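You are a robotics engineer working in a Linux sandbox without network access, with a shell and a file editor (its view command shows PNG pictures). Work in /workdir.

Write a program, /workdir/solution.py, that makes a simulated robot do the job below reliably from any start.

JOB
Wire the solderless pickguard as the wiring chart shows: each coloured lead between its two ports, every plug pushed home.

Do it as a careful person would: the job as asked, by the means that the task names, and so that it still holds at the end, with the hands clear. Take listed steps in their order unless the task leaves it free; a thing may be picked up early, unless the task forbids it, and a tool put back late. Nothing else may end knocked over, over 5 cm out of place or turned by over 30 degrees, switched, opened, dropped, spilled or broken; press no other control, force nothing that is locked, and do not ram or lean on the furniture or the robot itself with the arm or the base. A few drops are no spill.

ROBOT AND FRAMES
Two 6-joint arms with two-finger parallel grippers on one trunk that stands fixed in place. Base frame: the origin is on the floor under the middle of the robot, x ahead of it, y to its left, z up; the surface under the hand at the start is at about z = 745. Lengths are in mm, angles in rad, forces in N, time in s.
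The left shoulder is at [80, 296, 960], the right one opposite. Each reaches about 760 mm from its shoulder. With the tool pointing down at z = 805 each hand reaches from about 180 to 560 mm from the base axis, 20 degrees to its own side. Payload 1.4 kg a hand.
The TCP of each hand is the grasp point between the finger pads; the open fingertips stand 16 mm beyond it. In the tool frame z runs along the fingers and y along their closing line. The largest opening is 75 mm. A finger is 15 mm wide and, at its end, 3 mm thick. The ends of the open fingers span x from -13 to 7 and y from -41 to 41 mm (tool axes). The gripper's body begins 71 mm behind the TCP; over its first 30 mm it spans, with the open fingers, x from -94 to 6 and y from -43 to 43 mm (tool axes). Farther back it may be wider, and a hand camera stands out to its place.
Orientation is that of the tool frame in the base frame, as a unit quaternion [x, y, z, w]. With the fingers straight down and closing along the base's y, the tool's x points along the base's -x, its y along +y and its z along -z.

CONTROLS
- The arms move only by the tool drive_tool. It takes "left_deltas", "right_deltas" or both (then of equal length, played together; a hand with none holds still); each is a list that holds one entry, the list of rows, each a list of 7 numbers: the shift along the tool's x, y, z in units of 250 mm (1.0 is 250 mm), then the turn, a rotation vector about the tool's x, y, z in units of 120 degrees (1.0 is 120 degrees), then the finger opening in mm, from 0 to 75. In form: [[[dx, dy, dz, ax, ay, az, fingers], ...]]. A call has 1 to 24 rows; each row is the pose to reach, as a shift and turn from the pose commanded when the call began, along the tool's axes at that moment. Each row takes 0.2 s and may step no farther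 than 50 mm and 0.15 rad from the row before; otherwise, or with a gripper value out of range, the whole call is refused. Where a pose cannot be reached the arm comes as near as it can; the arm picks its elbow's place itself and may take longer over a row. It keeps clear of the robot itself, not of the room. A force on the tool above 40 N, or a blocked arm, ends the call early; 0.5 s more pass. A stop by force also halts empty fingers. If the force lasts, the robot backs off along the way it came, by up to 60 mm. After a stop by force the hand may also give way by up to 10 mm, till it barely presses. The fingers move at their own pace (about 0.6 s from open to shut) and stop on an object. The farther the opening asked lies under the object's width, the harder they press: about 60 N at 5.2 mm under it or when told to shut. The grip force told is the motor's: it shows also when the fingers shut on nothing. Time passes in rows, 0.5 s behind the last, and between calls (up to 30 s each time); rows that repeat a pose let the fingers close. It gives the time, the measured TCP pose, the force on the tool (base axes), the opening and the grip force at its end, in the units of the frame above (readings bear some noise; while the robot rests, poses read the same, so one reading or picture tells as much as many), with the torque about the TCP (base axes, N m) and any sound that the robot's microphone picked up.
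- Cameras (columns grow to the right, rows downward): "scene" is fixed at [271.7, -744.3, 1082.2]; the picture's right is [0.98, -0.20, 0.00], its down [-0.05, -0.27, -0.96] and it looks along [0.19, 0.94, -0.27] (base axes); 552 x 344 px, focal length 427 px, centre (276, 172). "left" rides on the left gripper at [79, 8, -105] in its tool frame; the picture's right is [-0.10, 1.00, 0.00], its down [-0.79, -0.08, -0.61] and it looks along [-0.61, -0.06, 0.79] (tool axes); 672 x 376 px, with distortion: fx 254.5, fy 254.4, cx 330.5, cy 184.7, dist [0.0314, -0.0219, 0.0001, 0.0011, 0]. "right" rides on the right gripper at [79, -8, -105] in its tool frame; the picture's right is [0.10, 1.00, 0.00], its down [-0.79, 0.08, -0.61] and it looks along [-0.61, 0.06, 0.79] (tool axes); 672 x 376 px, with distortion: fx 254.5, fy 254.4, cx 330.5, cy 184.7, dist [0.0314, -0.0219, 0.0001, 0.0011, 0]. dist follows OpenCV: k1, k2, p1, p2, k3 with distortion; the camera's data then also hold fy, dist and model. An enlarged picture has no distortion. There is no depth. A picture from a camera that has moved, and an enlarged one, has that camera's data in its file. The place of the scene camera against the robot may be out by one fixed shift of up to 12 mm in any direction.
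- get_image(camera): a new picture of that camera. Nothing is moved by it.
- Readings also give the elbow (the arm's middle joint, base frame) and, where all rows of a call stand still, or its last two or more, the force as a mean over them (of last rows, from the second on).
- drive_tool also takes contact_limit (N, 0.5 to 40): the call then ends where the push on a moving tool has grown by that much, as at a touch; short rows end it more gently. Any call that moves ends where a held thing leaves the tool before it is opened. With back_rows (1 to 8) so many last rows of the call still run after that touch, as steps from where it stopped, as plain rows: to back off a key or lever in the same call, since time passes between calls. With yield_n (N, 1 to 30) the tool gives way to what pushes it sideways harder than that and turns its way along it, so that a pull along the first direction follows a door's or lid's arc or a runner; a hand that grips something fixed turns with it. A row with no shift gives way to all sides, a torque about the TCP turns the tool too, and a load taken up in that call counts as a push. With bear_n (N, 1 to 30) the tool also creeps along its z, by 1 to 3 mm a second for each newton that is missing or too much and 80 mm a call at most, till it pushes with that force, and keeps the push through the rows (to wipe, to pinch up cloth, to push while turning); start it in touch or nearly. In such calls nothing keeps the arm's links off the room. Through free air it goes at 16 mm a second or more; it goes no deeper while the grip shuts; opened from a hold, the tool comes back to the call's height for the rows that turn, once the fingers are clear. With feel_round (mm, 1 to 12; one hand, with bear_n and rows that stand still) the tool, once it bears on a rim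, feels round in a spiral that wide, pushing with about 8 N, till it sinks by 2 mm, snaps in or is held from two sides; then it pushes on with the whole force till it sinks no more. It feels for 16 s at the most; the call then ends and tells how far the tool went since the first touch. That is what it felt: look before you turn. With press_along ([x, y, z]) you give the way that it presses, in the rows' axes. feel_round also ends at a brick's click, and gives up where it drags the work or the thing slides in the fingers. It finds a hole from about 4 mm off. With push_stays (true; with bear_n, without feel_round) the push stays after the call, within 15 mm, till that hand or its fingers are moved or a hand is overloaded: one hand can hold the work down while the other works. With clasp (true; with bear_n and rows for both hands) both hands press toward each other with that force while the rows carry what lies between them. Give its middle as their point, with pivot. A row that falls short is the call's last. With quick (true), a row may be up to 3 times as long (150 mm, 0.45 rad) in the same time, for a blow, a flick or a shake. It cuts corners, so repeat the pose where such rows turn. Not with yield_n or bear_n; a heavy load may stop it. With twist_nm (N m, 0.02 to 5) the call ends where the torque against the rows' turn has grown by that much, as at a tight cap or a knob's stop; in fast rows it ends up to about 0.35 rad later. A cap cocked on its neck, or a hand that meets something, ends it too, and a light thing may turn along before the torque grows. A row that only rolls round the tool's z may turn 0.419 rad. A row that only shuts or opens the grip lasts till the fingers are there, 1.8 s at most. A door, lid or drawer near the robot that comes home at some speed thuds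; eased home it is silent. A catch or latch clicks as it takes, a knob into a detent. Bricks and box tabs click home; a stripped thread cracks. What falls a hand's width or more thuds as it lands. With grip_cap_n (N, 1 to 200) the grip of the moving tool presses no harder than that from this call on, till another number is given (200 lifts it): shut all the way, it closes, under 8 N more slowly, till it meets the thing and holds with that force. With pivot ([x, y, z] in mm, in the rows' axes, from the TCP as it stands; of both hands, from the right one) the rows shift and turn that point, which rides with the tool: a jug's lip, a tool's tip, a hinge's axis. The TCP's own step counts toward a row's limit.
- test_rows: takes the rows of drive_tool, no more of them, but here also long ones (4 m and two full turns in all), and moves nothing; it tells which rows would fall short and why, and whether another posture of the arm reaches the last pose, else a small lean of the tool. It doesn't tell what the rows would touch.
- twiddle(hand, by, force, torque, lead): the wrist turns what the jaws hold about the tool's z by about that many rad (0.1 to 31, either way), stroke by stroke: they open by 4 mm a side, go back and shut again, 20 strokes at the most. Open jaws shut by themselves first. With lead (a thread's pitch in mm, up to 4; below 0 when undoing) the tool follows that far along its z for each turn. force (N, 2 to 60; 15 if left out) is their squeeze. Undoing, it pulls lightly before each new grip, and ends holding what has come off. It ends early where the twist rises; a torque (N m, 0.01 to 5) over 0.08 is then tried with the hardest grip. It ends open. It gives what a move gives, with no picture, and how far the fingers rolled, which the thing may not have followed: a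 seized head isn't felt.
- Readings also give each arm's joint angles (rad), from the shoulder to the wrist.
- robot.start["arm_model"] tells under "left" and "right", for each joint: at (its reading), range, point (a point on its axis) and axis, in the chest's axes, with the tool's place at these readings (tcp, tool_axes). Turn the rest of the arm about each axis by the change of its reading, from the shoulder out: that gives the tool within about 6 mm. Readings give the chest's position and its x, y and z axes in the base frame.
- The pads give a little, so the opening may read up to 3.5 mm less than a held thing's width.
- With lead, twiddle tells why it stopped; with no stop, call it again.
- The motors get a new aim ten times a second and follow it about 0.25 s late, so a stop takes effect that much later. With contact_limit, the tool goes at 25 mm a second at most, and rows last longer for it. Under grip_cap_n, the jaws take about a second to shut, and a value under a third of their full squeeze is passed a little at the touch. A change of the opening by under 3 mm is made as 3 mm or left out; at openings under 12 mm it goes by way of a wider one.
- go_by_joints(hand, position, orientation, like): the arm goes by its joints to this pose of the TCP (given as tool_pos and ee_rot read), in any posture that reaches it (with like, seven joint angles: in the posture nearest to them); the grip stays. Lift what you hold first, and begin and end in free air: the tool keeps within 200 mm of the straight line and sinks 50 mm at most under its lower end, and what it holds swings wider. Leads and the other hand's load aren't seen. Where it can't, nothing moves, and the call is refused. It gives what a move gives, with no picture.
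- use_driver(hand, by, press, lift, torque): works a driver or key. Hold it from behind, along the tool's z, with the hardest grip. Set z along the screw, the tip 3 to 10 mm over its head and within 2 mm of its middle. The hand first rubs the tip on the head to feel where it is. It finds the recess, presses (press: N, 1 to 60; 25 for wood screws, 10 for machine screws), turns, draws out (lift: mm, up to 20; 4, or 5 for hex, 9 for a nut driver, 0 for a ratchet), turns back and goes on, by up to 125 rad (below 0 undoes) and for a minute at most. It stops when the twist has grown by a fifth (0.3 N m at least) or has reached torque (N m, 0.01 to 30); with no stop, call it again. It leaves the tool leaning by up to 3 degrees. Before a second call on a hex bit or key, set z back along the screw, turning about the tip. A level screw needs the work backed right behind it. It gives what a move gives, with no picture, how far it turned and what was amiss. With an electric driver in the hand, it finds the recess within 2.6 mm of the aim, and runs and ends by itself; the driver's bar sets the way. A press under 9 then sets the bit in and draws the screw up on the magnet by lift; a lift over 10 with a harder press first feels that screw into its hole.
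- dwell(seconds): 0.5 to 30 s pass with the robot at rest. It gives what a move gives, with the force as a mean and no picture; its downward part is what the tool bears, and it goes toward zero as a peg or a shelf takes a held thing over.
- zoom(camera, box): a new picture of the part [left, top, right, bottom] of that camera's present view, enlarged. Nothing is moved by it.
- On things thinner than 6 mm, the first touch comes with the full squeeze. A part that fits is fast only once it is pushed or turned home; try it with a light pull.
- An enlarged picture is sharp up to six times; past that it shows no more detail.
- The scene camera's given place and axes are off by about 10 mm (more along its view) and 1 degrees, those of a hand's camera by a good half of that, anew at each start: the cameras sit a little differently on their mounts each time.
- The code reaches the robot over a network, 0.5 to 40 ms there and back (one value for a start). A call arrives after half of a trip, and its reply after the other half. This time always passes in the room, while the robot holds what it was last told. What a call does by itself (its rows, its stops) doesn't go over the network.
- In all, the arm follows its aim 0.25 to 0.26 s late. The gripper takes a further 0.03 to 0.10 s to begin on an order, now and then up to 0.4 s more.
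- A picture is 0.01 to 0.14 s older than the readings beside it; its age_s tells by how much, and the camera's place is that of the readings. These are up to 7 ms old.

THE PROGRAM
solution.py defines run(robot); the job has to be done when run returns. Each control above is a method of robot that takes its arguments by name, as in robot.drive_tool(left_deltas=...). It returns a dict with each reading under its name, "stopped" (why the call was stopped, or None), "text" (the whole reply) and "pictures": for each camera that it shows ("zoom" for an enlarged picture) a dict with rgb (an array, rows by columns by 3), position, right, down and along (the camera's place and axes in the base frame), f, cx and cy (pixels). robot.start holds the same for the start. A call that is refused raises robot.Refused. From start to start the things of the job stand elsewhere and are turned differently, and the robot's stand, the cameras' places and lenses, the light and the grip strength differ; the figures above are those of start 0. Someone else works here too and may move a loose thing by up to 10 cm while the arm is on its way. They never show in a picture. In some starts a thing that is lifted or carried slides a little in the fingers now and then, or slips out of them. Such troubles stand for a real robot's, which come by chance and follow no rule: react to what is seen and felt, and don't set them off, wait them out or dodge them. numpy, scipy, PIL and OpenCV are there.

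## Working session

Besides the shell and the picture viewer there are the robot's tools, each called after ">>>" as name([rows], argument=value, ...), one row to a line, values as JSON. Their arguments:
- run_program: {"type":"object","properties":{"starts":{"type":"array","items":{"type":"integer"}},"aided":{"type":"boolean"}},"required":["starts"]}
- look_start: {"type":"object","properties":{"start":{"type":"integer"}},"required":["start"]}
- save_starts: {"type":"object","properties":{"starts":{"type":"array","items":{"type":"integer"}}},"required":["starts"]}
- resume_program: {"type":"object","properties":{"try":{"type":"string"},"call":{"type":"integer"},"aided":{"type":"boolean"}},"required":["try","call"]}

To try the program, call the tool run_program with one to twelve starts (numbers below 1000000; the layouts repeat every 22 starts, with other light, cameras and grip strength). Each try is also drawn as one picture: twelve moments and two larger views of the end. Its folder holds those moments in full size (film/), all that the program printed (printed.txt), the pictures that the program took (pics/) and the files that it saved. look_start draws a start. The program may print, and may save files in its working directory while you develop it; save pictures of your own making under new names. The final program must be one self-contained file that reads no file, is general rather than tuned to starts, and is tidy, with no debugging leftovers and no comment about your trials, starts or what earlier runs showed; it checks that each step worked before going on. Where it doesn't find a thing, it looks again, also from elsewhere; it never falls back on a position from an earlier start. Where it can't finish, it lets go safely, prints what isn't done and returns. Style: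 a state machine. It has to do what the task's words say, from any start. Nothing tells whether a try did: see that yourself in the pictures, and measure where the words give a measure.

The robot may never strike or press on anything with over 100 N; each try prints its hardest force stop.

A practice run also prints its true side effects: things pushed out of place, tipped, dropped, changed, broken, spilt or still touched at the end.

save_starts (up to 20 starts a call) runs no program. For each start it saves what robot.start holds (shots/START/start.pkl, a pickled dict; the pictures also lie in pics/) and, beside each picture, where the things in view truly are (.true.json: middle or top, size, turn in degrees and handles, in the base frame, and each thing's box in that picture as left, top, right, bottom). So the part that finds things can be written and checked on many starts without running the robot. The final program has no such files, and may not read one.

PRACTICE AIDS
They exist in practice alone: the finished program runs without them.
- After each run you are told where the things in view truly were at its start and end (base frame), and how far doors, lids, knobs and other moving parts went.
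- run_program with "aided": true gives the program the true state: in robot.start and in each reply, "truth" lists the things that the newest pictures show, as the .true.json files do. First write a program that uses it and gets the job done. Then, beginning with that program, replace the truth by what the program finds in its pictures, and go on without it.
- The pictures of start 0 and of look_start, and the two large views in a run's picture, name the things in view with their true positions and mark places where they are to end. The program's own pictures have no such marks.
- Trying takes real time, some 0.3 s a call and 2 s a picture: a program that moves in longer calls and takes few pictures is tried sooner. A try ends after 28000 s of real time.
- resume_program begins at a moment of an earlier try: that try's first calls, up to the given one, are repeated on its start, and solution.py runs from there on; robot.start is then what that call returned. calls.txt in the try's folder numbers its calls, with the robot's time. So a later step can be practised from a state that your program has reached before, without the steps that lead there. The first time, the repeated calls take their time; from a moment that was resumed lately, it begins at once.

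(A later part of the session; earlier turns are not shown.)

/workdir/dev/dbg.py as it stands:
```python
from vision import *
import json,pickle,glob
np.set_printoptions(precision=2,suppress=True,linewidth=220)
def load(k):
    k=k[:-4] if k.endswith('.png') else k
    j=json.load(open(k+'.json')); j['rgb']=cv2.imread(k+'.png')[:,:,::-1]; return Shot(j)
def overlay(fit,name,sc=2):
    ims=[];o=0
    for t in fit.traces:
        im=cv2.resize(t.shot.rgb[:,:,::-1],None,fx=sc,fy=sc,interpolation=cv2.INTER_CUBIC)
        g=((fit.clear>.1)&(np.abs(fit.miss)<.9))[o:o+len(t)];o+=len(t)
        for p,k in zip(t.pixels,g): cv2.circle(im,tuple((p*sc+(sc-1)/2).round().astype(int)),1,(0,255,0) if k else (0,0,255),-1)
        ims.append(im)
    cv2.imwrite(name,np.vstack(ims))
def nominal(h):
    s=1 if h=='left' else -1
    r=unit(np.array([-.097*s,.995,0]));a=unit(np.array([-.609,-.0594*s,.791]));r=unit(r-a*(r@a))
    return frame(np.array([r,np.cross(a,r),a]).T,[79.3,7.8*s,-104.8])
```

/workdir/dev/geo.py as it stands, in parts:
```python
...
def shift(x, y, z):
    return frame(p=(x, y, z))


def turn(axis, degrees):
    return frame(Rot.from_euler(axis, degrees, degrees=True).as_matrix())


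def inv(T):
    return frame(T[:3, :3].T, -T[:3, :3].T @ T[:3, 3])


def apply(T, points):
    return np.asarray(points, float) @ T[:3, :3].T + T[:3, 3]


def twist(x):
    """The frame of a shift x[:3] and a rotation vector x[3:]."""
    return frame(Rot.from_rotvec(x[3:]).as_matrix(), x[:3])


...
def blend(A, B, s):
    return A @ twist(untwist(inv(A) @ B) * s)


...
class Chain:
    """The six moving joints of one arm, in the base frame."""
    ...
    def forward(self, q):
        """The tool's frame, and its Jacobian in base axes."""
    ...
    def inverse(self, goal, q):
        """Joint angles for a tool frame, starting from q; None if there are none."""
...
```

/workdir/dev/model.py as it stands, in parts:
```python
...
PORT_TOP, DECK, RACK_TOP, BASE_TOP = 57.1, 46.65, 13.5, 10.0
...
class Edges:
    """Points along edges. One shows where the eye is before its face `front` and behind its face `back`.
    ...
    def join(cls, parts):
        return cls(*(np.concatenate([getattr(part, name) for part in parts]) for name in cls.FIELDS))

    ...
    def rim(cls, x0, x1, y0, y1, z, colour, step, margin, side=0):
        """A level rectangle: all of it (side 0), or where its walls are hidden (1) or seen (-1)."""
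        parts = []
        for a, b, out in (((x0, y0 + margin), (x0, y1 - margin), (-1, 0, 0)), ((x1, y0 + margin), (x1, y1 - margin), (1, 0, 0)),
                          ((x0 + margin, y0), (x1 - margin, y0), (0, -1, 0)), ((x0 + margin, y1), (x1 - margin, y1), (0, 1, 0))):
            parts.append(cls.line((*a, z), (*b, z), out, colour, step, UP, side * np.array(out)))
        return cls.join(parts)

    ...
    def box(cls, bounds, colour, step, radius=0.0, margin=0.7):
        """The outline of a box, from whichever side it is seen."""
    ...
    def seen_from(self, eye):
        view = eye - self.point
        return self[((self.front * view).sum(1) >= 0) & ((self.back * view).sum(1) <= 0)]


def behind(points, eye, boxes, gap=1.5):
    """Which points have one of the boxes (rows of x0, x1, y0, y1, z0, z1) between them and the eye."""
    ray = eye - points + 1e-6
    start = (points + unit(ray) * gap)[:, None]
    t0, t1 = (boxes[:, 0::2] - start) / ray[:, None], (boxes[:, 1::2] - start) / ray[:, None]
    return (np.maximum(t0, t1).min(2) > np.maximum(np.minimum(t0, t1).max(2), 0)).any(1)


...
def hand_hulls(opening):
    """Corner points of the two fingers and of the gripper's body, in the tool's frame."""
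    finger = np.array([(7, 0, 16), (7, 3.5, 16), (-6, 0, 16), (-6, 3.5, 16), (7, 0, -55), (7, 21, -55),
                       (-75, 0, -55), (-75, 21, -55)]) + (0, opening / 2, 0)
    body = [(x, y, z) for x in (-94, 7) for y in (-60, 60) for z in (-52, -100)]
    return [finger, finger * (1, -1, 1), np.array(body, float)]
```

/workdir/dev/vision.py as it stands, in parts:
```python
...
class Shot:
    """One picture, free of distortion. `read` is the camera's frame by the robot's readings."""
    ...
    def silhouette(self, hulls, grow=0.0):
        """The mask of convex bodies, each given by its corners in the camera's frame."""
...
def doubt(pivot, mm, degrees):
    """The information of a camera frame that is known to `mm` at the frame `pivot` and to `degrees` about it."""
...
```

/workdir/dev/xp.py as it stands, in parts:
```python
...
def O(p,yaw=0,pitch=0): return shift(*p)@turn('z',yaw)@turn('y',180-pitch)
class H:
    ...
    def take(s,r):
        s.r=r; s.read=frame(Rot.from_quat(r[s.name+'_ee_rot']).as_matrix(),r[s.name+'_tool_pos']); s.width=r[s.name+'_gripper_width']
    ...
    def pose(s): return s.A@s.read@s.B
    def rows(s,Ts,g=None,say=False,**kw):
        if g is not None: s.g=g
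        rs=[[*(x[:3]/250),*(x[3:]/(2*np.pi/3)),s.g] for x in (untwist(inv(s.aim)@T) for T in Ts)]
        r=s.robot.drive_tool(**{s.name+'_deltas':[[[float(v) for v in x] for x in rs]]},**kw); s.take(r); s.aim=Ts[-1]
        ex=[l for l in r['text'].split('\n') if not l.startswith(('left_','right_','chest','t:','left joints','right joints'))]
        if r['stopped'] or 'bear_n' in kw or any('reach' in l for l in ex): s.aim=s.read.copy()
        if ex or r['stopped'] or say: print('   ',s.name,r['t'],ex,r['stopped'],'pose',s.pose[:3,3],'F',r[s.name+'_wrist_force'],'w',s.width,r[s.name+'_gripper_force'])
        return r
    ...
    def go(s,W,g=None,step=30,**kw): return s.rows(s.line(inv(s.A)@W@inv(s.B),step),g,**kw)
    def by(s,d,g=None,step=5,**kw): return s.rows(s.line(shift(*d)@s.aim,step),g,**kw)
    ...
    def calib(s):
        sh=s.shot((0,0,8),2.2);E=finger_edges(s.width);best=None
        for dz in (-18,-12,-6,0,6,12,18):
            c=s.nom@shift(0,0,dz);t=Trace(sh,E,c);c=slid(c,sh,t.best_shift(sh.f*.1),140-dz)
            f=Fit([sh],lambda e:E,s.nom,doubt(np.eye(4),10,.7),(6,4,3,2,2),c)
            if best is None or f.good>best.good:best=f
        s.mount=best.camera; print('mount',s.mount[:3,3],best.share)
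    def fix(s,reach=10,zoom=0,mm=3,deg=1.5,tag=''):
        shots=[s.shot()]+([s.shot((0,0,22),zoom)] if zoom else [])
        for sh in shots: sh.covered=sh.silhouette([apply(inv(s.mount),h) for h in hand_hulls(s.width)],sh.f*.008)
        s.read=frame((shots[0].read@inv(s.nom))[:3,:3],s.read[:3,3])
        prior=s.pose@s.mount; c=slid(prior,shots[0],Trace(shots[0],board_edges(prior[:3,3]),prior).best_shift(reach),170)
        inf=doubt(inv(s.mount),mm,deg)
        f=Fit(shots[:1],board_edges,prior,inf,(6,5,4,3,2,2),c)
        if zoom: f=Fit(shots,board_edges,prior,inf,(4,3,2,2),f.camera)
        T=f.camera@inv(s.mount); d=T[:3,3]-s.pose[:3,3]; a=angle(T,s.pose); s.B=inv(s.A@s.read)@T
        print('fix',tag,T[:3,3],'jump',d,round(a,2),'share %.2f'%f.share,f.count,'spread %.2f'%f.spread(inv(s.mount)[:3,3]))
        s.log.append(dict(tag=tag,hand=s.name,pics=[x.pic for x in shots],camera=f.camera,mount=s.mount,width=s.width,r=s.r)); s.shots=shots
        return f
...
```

```bash
cd /workdir; cat runs/009_start0/printed.txt | cut -c1-260
```

```text
    right 1.8 ['right hand out of reach, approached as far as the arm can: row 6 (row 6: joint 4 at its end (1 is at the shoulder); short by 28.0 mm and 0.0 rad)'] None pose [-181.8 -224.8  295. ] F [1.0, 1.0, 0.9] w 74.9 0.1
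mount [  76.01    8.63 -109.86] 0.84375
fix  [-79.82 233.36 123.82] jump [-0.02  0.86  1.92] 3.25 share 0.87 1001 spread 0.40
push (0, 0) [-0.2 -0.1  1.1] -> [ 0.4  0.6 -2.6] [ 0.1 -0.3 -1.6] [-0.1, -0.8, 4.2] -> [-0.7  0.1 -9.8] [-0.8, 1.7, 24.4] ['heard: snap']
       [([383.0, 144.0, 801.0], 180.0, 1)]
       out [-0.2  0.1 10.6] ['heard: pop']
push (1, 0) [ 1.6 -0.4  0.9] -> [ 2.3  0.  -2.1] [ 2.5 -0.5 -1.1] [0.7, 0.4, 11.3] -> [-1.   0.8 -8.2] [-3.3, 0.6, 30.2] []
       [([385.0, 143.0, 808.0], -180.0, 0)]
       out [-0.6  0.6 10.9] []
push (-1, 0) [-2.4  0.5  0.3] -> [-0.5 -0.4 -3.4] [ 0.1  0.7 -2.4] [-1.2, 0.6, 7.2] -> [ -0.5   0.9 -10.2] [-1.8, 0.4, 25.6] ['heard: snap']
       [([383.0, 144.0, 801.0], -180.0, 1)]
       out [ 0.4  1.  10.4] ['heard: pop']
push (2, 0) [2.6 0.3 1.4] -> [ 2.4  0.9 -2.2] [ 2.6 -0.1 -1.2] [-0.1, -0.8, 10.9] -> [-0.6  1.5 -7.9] [-3.5, 0.9, 29.8] []
       [([386.0, 143.0, 808.0], -180.0, 0)]
       out [-0.6  0.  10.9] []
push (-2, 0) [-2.1 -0.1  1.2] -> [-2.6  0.5 -2.5] [-2.1 -0.2 -1.3] [-1.2, 0.3, 10.0] -> [-5.1  0.8 -8.7] [-2.9, 0.9, 30.1] []
       [([381.0, 143.0, 808.0], -180.0, 3)]
       out [ 0.  -0.6 11. ] []
push (3, 0) [ 3.2 -0.2  1.2] -> [ 1.5  0.4 -2.8] [ 1.7  0.8 -2.2] [-1.5, 0.4, 2.5] -> [  1.    1.2 -10.4] [-1.8, 0.6, 23.2] ['heard: snap']
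       [([384.0, 144.0, 801.0], -180.0, 4)]
       out [-0.5 -0.2 10.6] ['heard: pop']
push (-3, 0) [-1.7  0.4  0.9] -> [-2.3  0.  -2.2] [-2.6 -0.9 -1.7] [-0.6, 0.8, 7.4] -> [-6.8  0.4 -9. ] [-2.9, 1.4, 32.4] []
       [([380.0, 142.0, 808.0], -180.0, 4)]
       out [ 0.  -1.1  9.9] []
push (0, 1) [0.7 1.2 2.3] -> [ 1.1  0.3 -2.8] [ 1.6  0.9 -2.4] [-0.2, -0.3, 4.5] -> [  0.9   0.6 -10.2] [-1.5, 0.0, 22.1] ['heard: snap']
       [([384.0, 144.0, 801.0], -180.0, 4)]
       out [-0.1 -1.3 10.1] ['heard: pop']
push (0, -1) [-0.  -1.   1.2] -> [ 0.6 -0.9 -2.8] [ 0.7 -1.7 -1.7] [-1.4, 0.0, 6.0] -> [-2.8 -0.2 -8.5] [-2.1, 2.6, 29.4] []
       [([383.0, 142.0, 808.0], -180.0, 4)]
       out [ 0.4 -2.1 10.9] []
push (0, 2) [-0.2  2.   1. ] -> [-0.   1.6 -2.9] [ 1.   2.4 -1.8] [0.8, 0.3, 12.5] -> [-2.   3.5 -8.1] [-2.4, 1.6, 30.4] []
       [([383.0, 146.0, 808.0], -180.0, 4)]
       out [ 0.2  1.  10.3] []
push (0, -2) [ 0.2 -2.2  1. ] -> [ 0.4 -1.3 -3.1] [ 0.2 -2.9 -1.8] [-0.5, 0.3, 7.7] -> [-3.  -2.7 -6.8] [-2.2, 1.6, 29.6] []
       [([382.0, 140.0, 808.0], -180.0, 4)]
       out [-0.7 -0.8  9.7] []
push (0, 3) [0.1 2.9 0.8] -> [-0.8  2.3 -2.8] [ 0.1  3.8 -1.8] [0.7, -0.1, 8.9] -> [-3.3  6.7 -8.7] [-2.5, 0.3, 29.8] []
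       [([382.0, 147.0, 808.0], -179.0, 4)]
       out [-0.6 -0.2  9.6] []
push (0, -3) [-1.3 -3.   0.7] -> [-0.2 -2.9 -3. ] [-0.3 -3.3 -1.8] [0.2, 0.1, 9.7] -> [-3.7 -2.2 -7.9] [-2.0, 2.0, 30.0] []
       [([382.0, 140.0, 808.0], -180.0, 4)]
       out [-1.1 -0.8 10.6] []
feel (0, 0) [-0.7  1.2  1.1] -> [-0.8  0.4 -2.8] [0.2, 1.7, 9.9] ['the left tool went since the first touch: [0.3, -0.2, -0.1]'] 253.8
     fix [-0.3  0.7 -2. ]
       [([382.0, 144.0, 808.0], -179.0, 4)]
       out [0.  1.2 6.6] []
feel (3, 0) [1.9 0.7 0.3] -> [ 0.9 -0.7 -9.4] [-0.5, 0.3, 2.5] ['the left tool went since the first touch: [-0.3, -0.6, -5.4]', 'heard: snap', 'stopped in row 4 (left hand): it sank and bears again, or is held from two sides; the commanded pose is now the meas
     fix [ 1.8  0.3 -8.3]
       [([384.0, 144.0, 801.0], -179.0, 6)]
       out [-0.8 -1.1  9.2] ['heard: pop']
feel (-3, 0) [-2.8  0.2  1. ] -> [-2.1 -1.3 -2.5] [0.9, 0.5, 9.5] ['the left tool went since the first touch: [0.4, -0.2, -0.1]'] 300.5
     fix [-1.8 -1.2 -1.9]
       [([380.0, 142.0, 808.0], 180.0, 5)]
       out [-0.7 -0.   7. ] []
feel (0, 3) [0.3 2.6 1.8] -> [ 0.6  2.6 -3. ] [0.8, -0.1, 8.9] ['the left tool went since the first touch: [0.3, -0.2, 0.0]'] 330.2
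     fix [ 1.   2.9 -1.9]
       [([383.0, 146.0, 808.0], -179.0, 5)]
       out [0.  1.  8.5] []
feel (-2.5, -2.5) [-3.2 -2.3  0.7] -> [-3.  -3.5 -3.2] [1.1, -1.0, 8.9] ['the left tool went since the first touch: [0.4, -0.1, 0.0]'] 359.8
     fix [-2.5 -3.4 -1.9]
       [([380.0, 140.0, 808.0], -179.0, 5)]
       out [-0.9  0.8  7.7] []
```

```bash
cd /workdir; cat > solution.py <<'E'
import sys,pickle; sys.path.insert(0,'/workdir/dev')
from xp import *
import io,contextlib
def quiet(f,*a,**k):
    with contextlib.redirect_stdout(io.StringIO()): return f(*a,**k)
def run(robot):
  log=[]; org=np.array([420,45,739]); rng=np.random.default_rng(0)
  L=H(robot,'left',org,log);R=H(robot,'right',org,log)
  R.go(O([-200,-300,270]))
  ch=Chain(robot.start['arm_model']['left'],robot.start)
  L.go(O([-80,230,120])); L.calib(); L.fix(25,mm=10,deg=4)
  L.go(O([-37,99,110],0,12),12); L.fix(); L.go(O([-37,99,92],0,12)); L.fix()
  T=L.aim.copy(); q=ch.inverse(T,ch.at); T=T; print('q',q)
  def m():
      quiet(L.fix,zoom=5); return np.r_[L.read[:3,3]-T[:3,3], L.pose[:3,3]+L.pose[:3,2]*25]
  FK=lambda dq: ch.forward(q+dq)[0]
  def direct(): L.go_raw(T)
  def dither(a,n):
      return lambda: L.rows([T]*2+[FK(np.array([1,1,-1,2,2,2])*a*(1-k/n)*(-1)**k) for k in range(n) for _ in range(1)]+[T])
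  def dither2(a,n):
      return lambda: L.rows([T]*2+[FK(np.array([1,1,-1,2,2,2])*a*(1-k/n)*(-1)**k) for k in range(n) for _ in range(2)]+[T])
  def uni():
      S=shift(0,5,12)@T; S2=shift(0,0,8)@T
      L.rows([S,S,S2,S2]+[blend(S2,T,k/4) for k in (1,2,3,4)])
  out={}
  for name,f in dict(direct=lambda:L.rows([T,T]),dither=dither(.012,14),dither2=dither2(.008,10),uni=uni).items():
      res=[]
      for k in range(7):
          L.rows([T@twist(np.r_[rng.uniform(-8,8,3),rng.uniform(-.02,.02,3)])]*2)
          f(); a=m()
          if k==0:
              r=robot.dwell(seconds=3); L.take(r); print('   creep',m()-a)
          L.by((0,0,-4),step=1.01); b=m(); res.append(np.r_[a,b-a])
      res=np.array(res); print(name); print(res); print('  std',res.std(0))
E
```

```text
(no output)
```

>>> run_program(starts=[0])

```text
start 0: the program ran to its end; ended at 180 s after 216 calls; force stops 0; side effects: none; picture: runs/010_start0/film.png
truly, at the start (base frame, mm): white lead middle [420.0, 326.0, 759.0]; white plug middle [340.0, 326.0, 758.0], turned 0.0 degrees; white plug middle [500.0, 326.0, 758.0], turned 180.0 degrees; yellow lead middle [420.0, 250.0, 759.0]; yellow plug middle [340.0, 250.0, 758.0], turned 0.0 degrees; yellow plug middle [500.0, 250.0, 758.0], turned 180.0 degrees; red lead middle [420.0, 364.0, 759.0]; red plug middle [340.0, 364.0, 758.0], turned 0.0 degrees; red plug middle [500.0, 364.0, 758.0], turned 180.0 degrees; blue lead middle [420.0, 288.0, 759.0]; blue plug middle [340.0, 288.0, 758.0], turned 0.0 degrees; blue plug middle [500.0, 288.0, 758.0], turned 180.0 degrees; green lead middle [420.0, -236.0, 759.0]; green plug middle [340.0, -236.0, 758.0], turned 0.0 degrees; green plug middle [500.0, -236.0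, 758.0], turned 180.0 degrees; orange lead middle [420.0, -160.0, 759.0]
truly, at the end (base frame, mm): white lead middle [420.0, 326.0, 759.0]; white plug middle [340.0, 326.0, 758.0], turned 0.0 degrees; white plug middle [500.0, 326.0, 758.0], turned 180.0 degrees; yellow lead middle [420.0, 250.0, 759.0]; yellow plug middle [340.0, 250.0, 758.0], turned 0.0 degrees; yellow plug middle [500.0, 250.0, 758.0], turned 180.0 degrees; red lead middle [420.0, 364.0, 759.0]; red plug middle [340.0, 364.0, 758.0], turned 0.0 degrees; blue lead middle [420.0, 288.0, 759.0]; blue plug middle [340.0, 288.0, 758.0], turned 0.0 degrees; blue plug middle [500.0, 288.0, 758.0], turned 180.0 degrees; green lead middle [420.0, -236.0, 759.0]; green plug middle [340.0, -236.0, 758.0], turned 0.0 degrees; green plug middle [500.0, -236.0, 758.0], turned 180.0 degrees; orange lead middle [420.0, -160.0, 759.0]; orange plug middle [340.0, -160.0, 758.0], turned 0.0 degrees
31.06 100.86  67.3   -0.9   -1.    -2.8   -0.58  -0.31  -2.52]
 [ -2.3    0.06   0.67 -33.39  99.45  68.26   1.9   -0.3   -3.5    1.59  -0.68  -3.43]
 [ -0.6    0.86  -0.73 -31.15 101.62  66.22  -0.4   -0.5   -1.7   -0.45  -0.75  -1.07]]
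  std [0.75 0.62 0.83 0.95 0.62 0.96 0.87 0.42 0.84 0.77 0.36 0.95]
   creep [-0.1   0.1  -0.1  -0.13  0.12 -0.13]
dither
[[ -0.3    0.66   0.07 -31.49  99.89  67.43  -0.7    0.    -2.4   -0.6    0.36  -2.16]
 [  0.4    0.96  -0.33 -30.91  99.99  67.    -1.6   -0.8   -3.2   -0.81   0.4   -2.91]
 [ -0.6    0.46  -0.63 -31.52 100.58  66.94  -0.2    0.3   -1.7   -0.1    0.05  -1.73]
 [ -0.4   -0.84   0.07 -31.02  99.58  67.34  -0.3    1.    -2.5   -0.74   0.34  -1.99]
 [ -0.2    0.56  -0.93 -31.49 100.64  66.03  -0.6    0.1   -2.7   -0.17   0.07  -2.1 ]
 [  0.2    1.26  -1.03 -31.23 100.35  66.16  -0.4   -0.4   -3.    -0.2    0.11  -2.38]
 [ -0.3    0.46  -0.43 -31.73 100.39  66.55   0.8    0.3   -3.     0.96  -0.43  -2.16]]
  std [0.32 0.61 0.41 0.27 0.36 0.51 0.66 0.53 0.47 0.56 0.26 0.34]
   creep [-0.1   0.1   0.1  -0.08  0.03  0.02]
dither2
[[ -0.6    0.46  -0.73 -31.74 100.53  66.46   0.5    0.6   -2.5    0.41  -0.18  -2.02]
 [  0.     0.46  -0.63 -31.13  99.76  66.83  -1.    -0.1   -3.2   -0.91   0.44  -2.93]
 [ -0.8    0.86  -1.23 -32.   100.02  66.36   0.     0.    -2.9    0.02   0.02  -2.87]
 [  0.     0.96  -1.03 -30.88 100.65  66.57  -1.5   -0.3   -2.5   -0.92   0.41  -2.36]
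 [  0.     0.86  -0.33 -31.16 100.6   66.99  -0.5   -0.5   -3.7   -0.21   0.1   -3.25]
 [ -0.2    0.46  -0.33 -30.82 101.1   66.95   0.5    0.6   -3.3    0.09  -0.04  -2.82]
 [ -0.9    0.16  -0.73 -31.93 100.11  66.36  -0.3    0.5   -2.8   -0.26   0.12  -2.16]]
  std [0.37 0.27 0.31 0.46 0.42 0.25 0.69 0.42 0.41 0.46 0.21 0.42]
   creep [-0.2   0.   -0.2  -0.28 -0.03 -0.23]
uni
[[  0.     0.96  -0.43 -30.42 101.97  67.22  -1.3    0.6   -2.9   -1.49   0.21  -3.  ]
 [ -0.5    1.96   0.27 -31.24 101.98  68.1   -0.1   -0.7   -4.2    0.11  -0.07  -4.26]
 [ -0.6    0.26  -0.03 -31.16 100.71  67.68  -0.4    0.1   -3.7   -0.6    0.21  -3.86]
 [ -1.9    1.26   0.97 -32.27 101.65  68.41   0.7   -0.6   -3.9    0.4   -0.78  -3.88]
 [ -1.2    1.06   1.17 -31.83 101.56  68.79   0.4   -0.1   -5.     0.32  -0.17  -5.06]
 [ -0.7    2.06  -0.93 -31.15 103.02  66.76  -0.2    0.1   -3.8   -0.94  -0.98  -4.01]
 [ -1.1    1.56  -1.23 -31.61 102.05  66.25  -0.5   -1.1   -2.6   -0.52  -1.2   -2.43]]
  std [0.56 0.58 0.84 0.55 0.64 0.84 0.6  0.54 0.74 0.65 0.54 0.79]
```

```bash
cd /workdir; cat runs/010_start0/printed.txt | cut -c1-200 | head -24
```

```text
mount [  76.01    8.66 -109.85] 0.8645833333333334
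fix  [-80.68 233.52 123.35] jump [-0.18  0.92  1.85] 3.26 share 0.87 999 spread 0.41
fix  [-37.67 104.69 107.86] jump [ 0.83  5.   -3.87] 1.15 share 0.85 1235 spread 0.16
fix  [-36.6  101.75  94.02] jump [ 1.06  1.78 -0.09] 0.29 share 0.84 1190 spread 0.15
q [0.44 0.4  1.93 0.57 1.63 0.41]
   creep [-0.1   0.1  -0.1  -0.12  0.2  -0.15]
direct
[[ -0.2    1.46   0.67 -31.4  100.75  68.01   0.3   -0.2   -3.3    0.28   0.03  -2.9 ]
 [ -0.1   -0.34   0.37 -30.63 100.25  67.8   -0.5    0.2   -3.1   -0.62   0.25  -2.86]
 [ -1.3    1.46  -1.73 -32.96 100.57  65.53   0.5   -0.3   -1.1    0.82  -0.33  -0.73]
 [ -0.3    0.66   0.57 -31.61 100.21  67.96   0.7    0.4   -3.2    0.55   0.14  -2.95]
 [ -0.2    0.76  -0.03 -31.06 100.86  67.3   -0.9   -1.    -2.8   -0.58  -0.31  -2.52]
 [ -2.3    0.06   0.67 -33.39  99.45  68.26   1.9   -0.3   -3.5    1.59  -0.68  -3.43]
 [ -0.6    0.86  -0.73 -31.15 101.62  66.22  -0.4   -0.5   -1.7   -0.45  -0.75  -1.07]]
  std [0.75 0.62 0.83 0.95 0.62 0.96 0.87 0.42 0.84 0.77 0.36 0.95]
   creep [-0.1   0.1  -0.1  -0.13  0.12 -0.13]
dither
[[ -0.3    0.66   0.07 -31.49  99.89  67.43  -0.7    0.    -2.4   -0.6    0.36  -2.16]
 [  0.4    0.96  -0.33 -30.91  99.99  67.    -1.6   -0.8   -3.2   -0.81   0.4   -2.91]
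 [ -0.6    0.46  -0.63 -31.52 100.58  66.94  -0.2    0.3   -1.7   -0.1    0.05  -1.73]
 [ -0.4   -0.84   0.07 -31.02  99.58  67.34  -0.3    1.    -2.5   -0.74   0.34  -1.99]
 [ -0.2    0.56  -0.93 -31.49 100.64  66.03  -0.6    0.1   -2.7   -0.17   0.07  -2.1 ]
 [  0.2    1.26  -1.03 -31.23 100.35  66.16  -0.4   -0.4   -3.    -0.2    0.11  -2.38]
 [ -0.3    0.46  -0.43 -31.73 100.39  66.55   0.8    0.3   -3.     0.96  -0.43  -2.16]]
```

```bash
cd /workdir; python3 - <<'E'
import pickle,cv2,numpy as np
L=pickle.load(open('runs/009_start0/log.pkl','rb'))
Z=[l for l in L if len(l['pics'])>1]
print([(i,l['tag']) for i,l in enumerate(Z)])
ims=[]
for i in (0,2,3,4,6,16):
    im=np.ascontiguousarray(Z[i]['pics'][1]['rgb'][:,170:500,::-1]); im=cv2.resize(im,None,fx=1.9,fy=1.9,interpolation=cv2.INTER_CUBIC); cv2.putText(im,f"{i} {Z[i]['tag']}",(5,20),0,.7,(0,255,255),2); ims.append(im)
cv2.imwrite('tmp/m.png',np.vstack([np.hstack(ims[:3]),np.hstack(ims[3:])]))
E
```

```text
[(0, 'open'), (1, 'shut'), (2, 'lifted'), (3, 'above'), (4, 'touch'), (5, 'above'), (6, 'touch'), (7, 'above'), (8, 'touch'), (9, 'above'), (10, 'touch'), (11, 'above'), (12, 'touch'), (13, 'above'), (14, 'touch'), (15, 'above'), (16, 'touch'), (17, 'above'), (18, 'touch'), (19, 'above'), (20, 'touch'), (21, 'above'), (22, 'touch'), (23, 'above'), (24, 'touch'), (25, 'above'), (26, 'touch'), (27, 'above'), (28, 'touch'), (29, 'above'), (30, 'felt'), (31, 'above'), (32, 'felt'), (33, 'above'), (34, 'felt'), (35, 'above'), (36, 'felt'), (37, 'above'), (38, 'felt')]
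```

View /workdir/tmp/m.png

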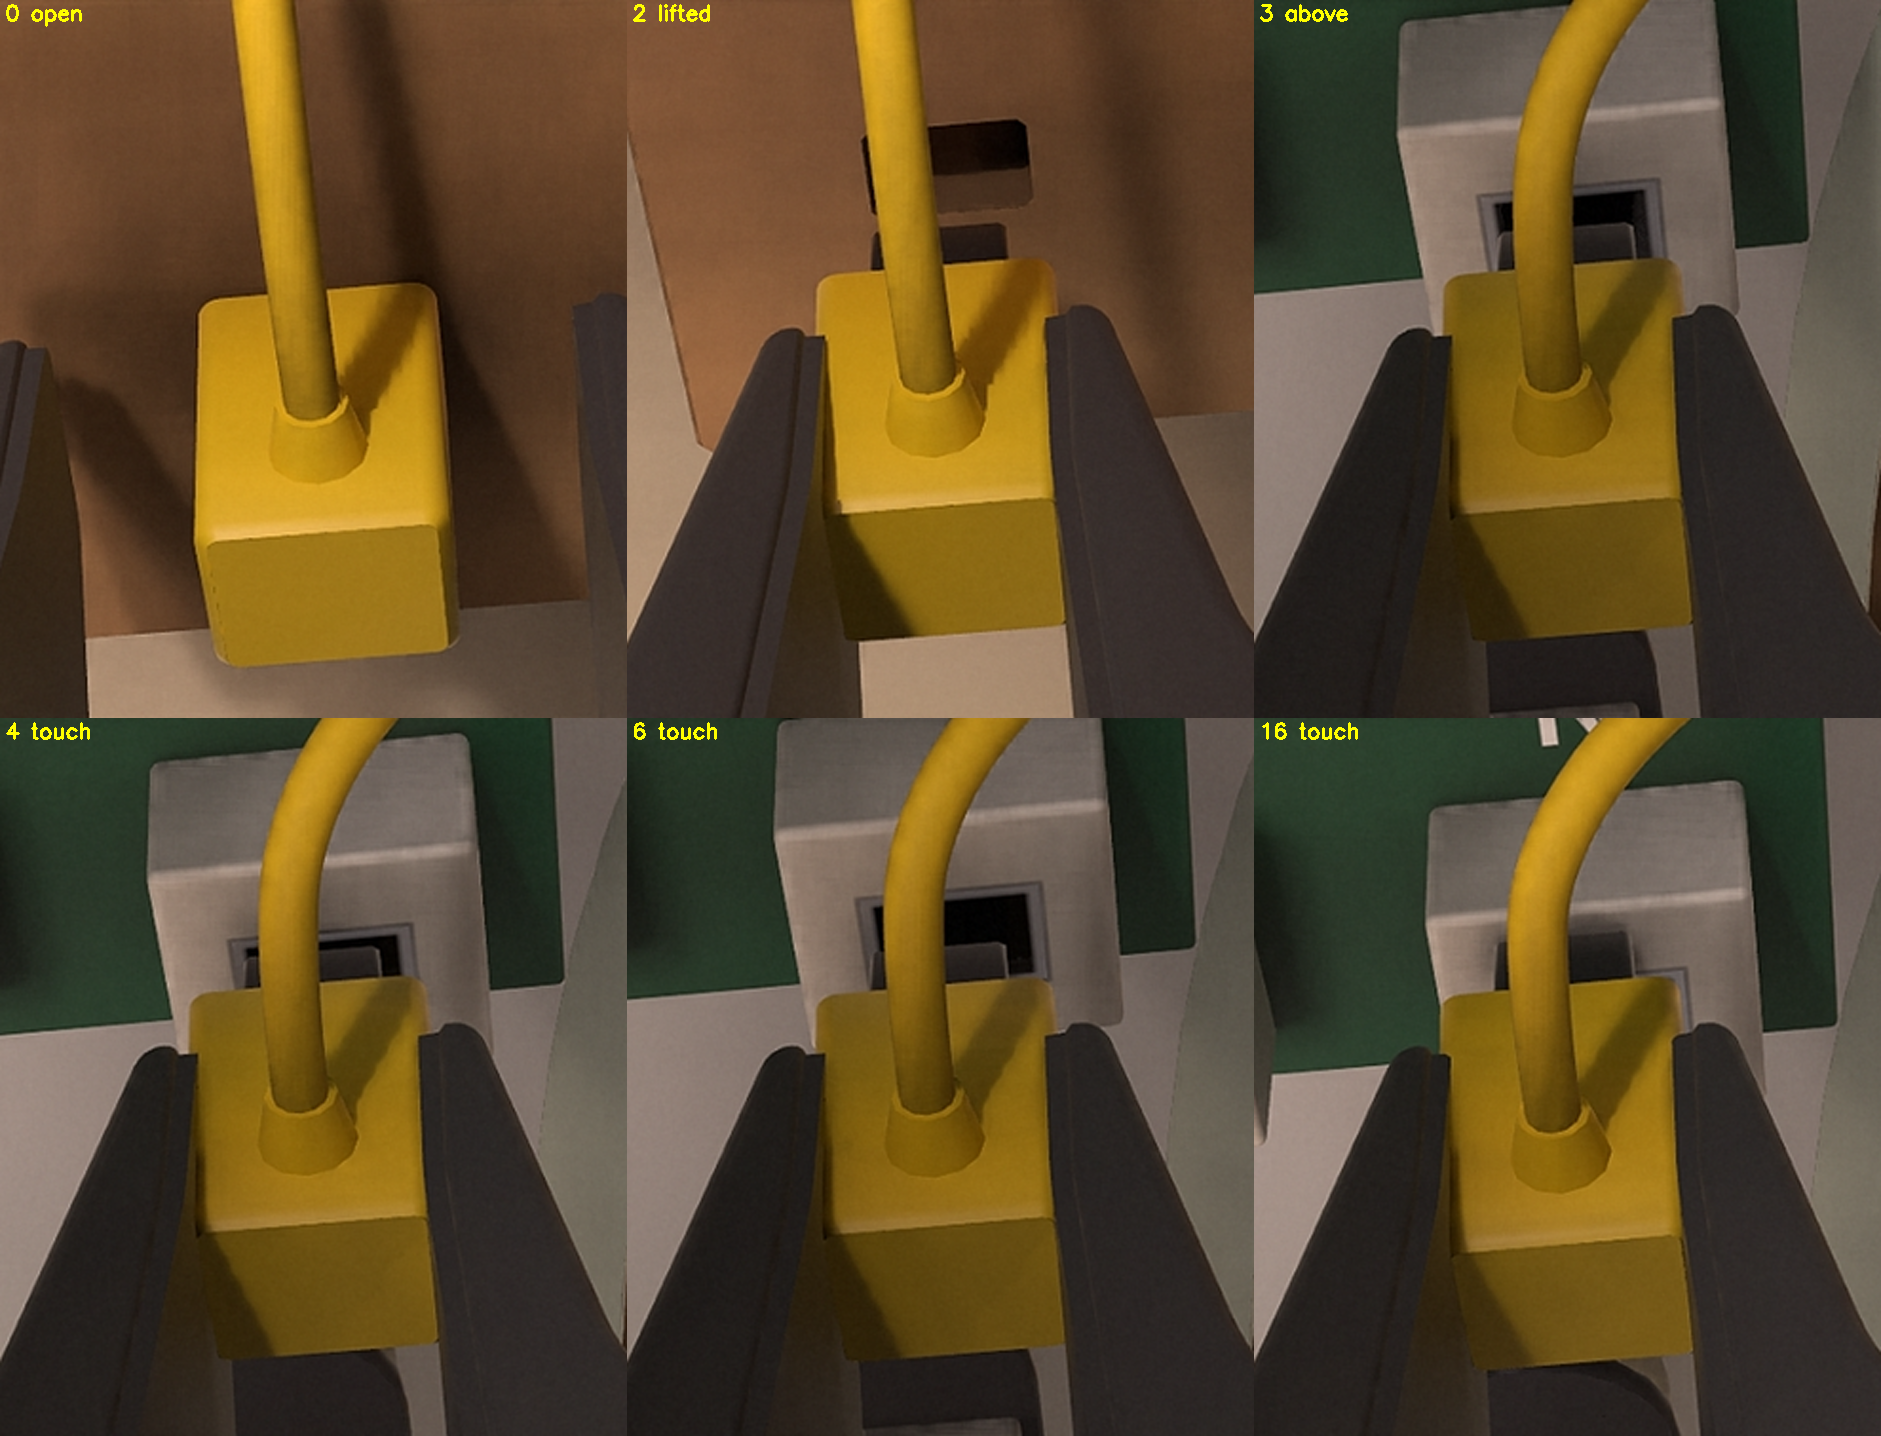

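```bash
cd /workdir; cat >> dev/model.py <<'E'


def plug_edges(q=dict(r=1.0, tx=4.45, ty=5.45, tz=17.0, nx=2.2, ny=3.5, nz=-7.0, nr=0.3)):
    """A plug's edges. Its frame lies under the body, with x toward the cord and the nose down."""
    return Edges.join([Edges.box((-5, 5, -6, 6, 0, 16.8), ANY, 0.45, q['r'], 0.2),
                       Edges.rim(-q['tx'], q['tx'], -q['ty'], q['ty'], q['tz'], ANY, 0.45, 0.6, -1),
                       Edges.box((-q['nx'], q['nx'], -q['ny'], q['ny'], q['nz'], 0), ANY, 0.25, q['nr'], 0.3)])
E
sed -i 's/^DARK, LIGHT = .*/DARK, LIGHT, ANY = (0.33, 0.33, 0.33), (-0.33, -0.33, -0.33), (0.0, 0.0, 0.0)/' dev/model.py
cat > tmp/pf.py <<'E'
import sys; sys.path.insert(0,'/workdir/dev')
from xp import *
L=pickle.load(open('runs/009_start0/log.pkl','rb'))
Z=[l for l in L if len(l['pics'])>1]
PE=plug_edges(); BODY=np.array([[-4.7,4.7,-5.7,5.7,0,16.5]])
def edges(eye):
    e=PE.seen_from(eye); return e[(e.point[:,2]>0)|~behind(e.point,eye,BODY,.1)]
plug=shift(80,205,14)@turn('z',180)
cam=inv(plug)@Z[1]['camera']; ims=[]
for i,z in enumerate(Z[:20]):
    sh=Shot(z['pics'][1]); sh.covered=sh.silhouette([apply(inv(z['mount']),h) for h in hand_hulls(z['width']+1.4)],1)
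    prior=inv(plug)@z['camera'] if i==0 else cam
    f=Fit([sh],edges,prior,doubt(inv(prior)@shift(0,0,8),(5,1,5),(1,8,1) if i else (3,3,3)),(12,8,5,3,2,2))
    if i: cam=f.camera
    P=z['camera']@inv(f.camera); T=z['mount']@inv(f.camera)
    print(i,z['tag'],'W',P[:3,3],'nose',apply(P,(0,0,-7))-(-37,99,PORT_TOP),'tool',T[:3,3],'tilt',np.degrees(P[:3,2][:2]),'share %.2f'%f.share,f.count)
    if i in (0,2,3,16):
        overlay(f,'tmp/o.png',3); ims.append(cv2.imread('tmp/o.png')[200:1100,700:1350])
cv2.imwrite('tmp/m.png',np.hstack(ims))
E
python3 tmp/pf.py
```

```text
0 open W [ 79.41 205.48  14.43] nose [116.45 106.5  -49.67] tool [ 1.72  0.43 19.82] tilt [-0.32 -0.18] share 0.71 224
1 shut W [ 78.59 205.36  15.64] nose [115.62 106.16 -48.46] tool [ 3.25  0.81 19.73] tilt [-0.27  1.62] share 0.50 162
2 lifted W [ 80.64 204.75  27.03] nose [117.79 105.4  -37.06] tool [ 1.41  0.16 22.03] tilt [-1.21  2.93] share 0.52 178
3 above W [-38.69  98.96  67.  ] nose [-1.65 -0.31  2.91] tool [ 3.35  0.34 19.54] tilt [-0.32  2.22] share 0.53 176
4 touch W [-36.65  98.57  62.9 ] nose [ 0.53 -0.69 -1.19] tool [ 1.96  0.23 21.3 ] tilt [-1.44  2.12] share 0.48 182
5 above W [-34.44  98.58  65.39] nose [ 2.72 -0.73  1.29] tool [ 1.45  0.07 21.82] tilt [-1.28  2.56] share 0.43 184
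6 touch W [-33.73  98.25  62.97] nose [ 3.45 -1.02 -1.12] tool [ 1.48  0.2  21.76] tilt [-1.48  2.24] share 0.46 182
7 above W [-38.81  99.68  66.34] nose [-1.79  0.31  2.25] tool [ 3.43  0.32 19.34] tilt [-0.16  3.01] share 0.53 175
8 touch W [-38.44  99.67  63.72] nose [-1.37  0.35 -0.37] tool [ 3.29  0.39 19.3 ] tilt [-0.59  2.65] share 0.49 173
9 above W [-34.54  98.7   65.57] nose [ 2.62 -0.62  1.48] tool [ 1.4   0.09 21.73] tilt [-1.31  2.57] share 0.46 183
10 touch W [-33.54  98.65  62.93] nose [ 3.65 -0.63 -1.16] tool [ 1.39  0.2  21.73] tilt [-1.54  2.29] share 0.46 182
11 above W [-40.65  98.76  67.17] nose [-3.71 -0.59  3.08] tool [ 3.25  0.35 19.44] tilt [0.49 2.94] share 0.58 174
12 touch W [-40.87  98.55  64.93] nose [-3.94 -0.89  0.84] tool [ 3.46  0.18 19.18] tilt [0.62 3.62] share 0.50 177
13 above W [-34.61  98.7   67.53] nose [ 1.99 -0.71  3.45] tool [ 4.08  0.25 18.5 ] tilt [3.31 3.34] share 0.58 177
14 touch W [-36.88  99.44  63.72] nose [-0.3   0.02 -0.35] tool [ 3.31  0.11 19.51] tilt [3.4  3.45] share 0.51 180
15 above W [-40.08  98.26  66.8 ] nose [-3.41 -1.15  2.72] tool [ 2.24  0.05 20.88] tilt [2.73 3.36] share 0.49 182
16 touch W [-42.01  97.8   64.95] nose [-5.47 -1.66  0.88] tool [ 4.01  0.19 18.63] tilt [3.75 3.8 ] share 0.53 178
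17 above W [-38.31  99.7   67.79] nose [-1.74  0.26  3.72] tool [ 4.2   0.28 18.35] tilt [3.59 3.6 ] share 0.53 177
18 touch W [-37.87  99.59  64.4 ] nose [-1.3   0.13  0.33] tool [ 4.12  0.23 18.49] tilt [3.5  3.84] share 0.55 177
19 above W [-39.99  96.25  67.7 ] nose [-3.48 -3.15  3.63] tool [ 4.36  0.34 18.17] tilt [4.04 3.26] share 0.58 177
```

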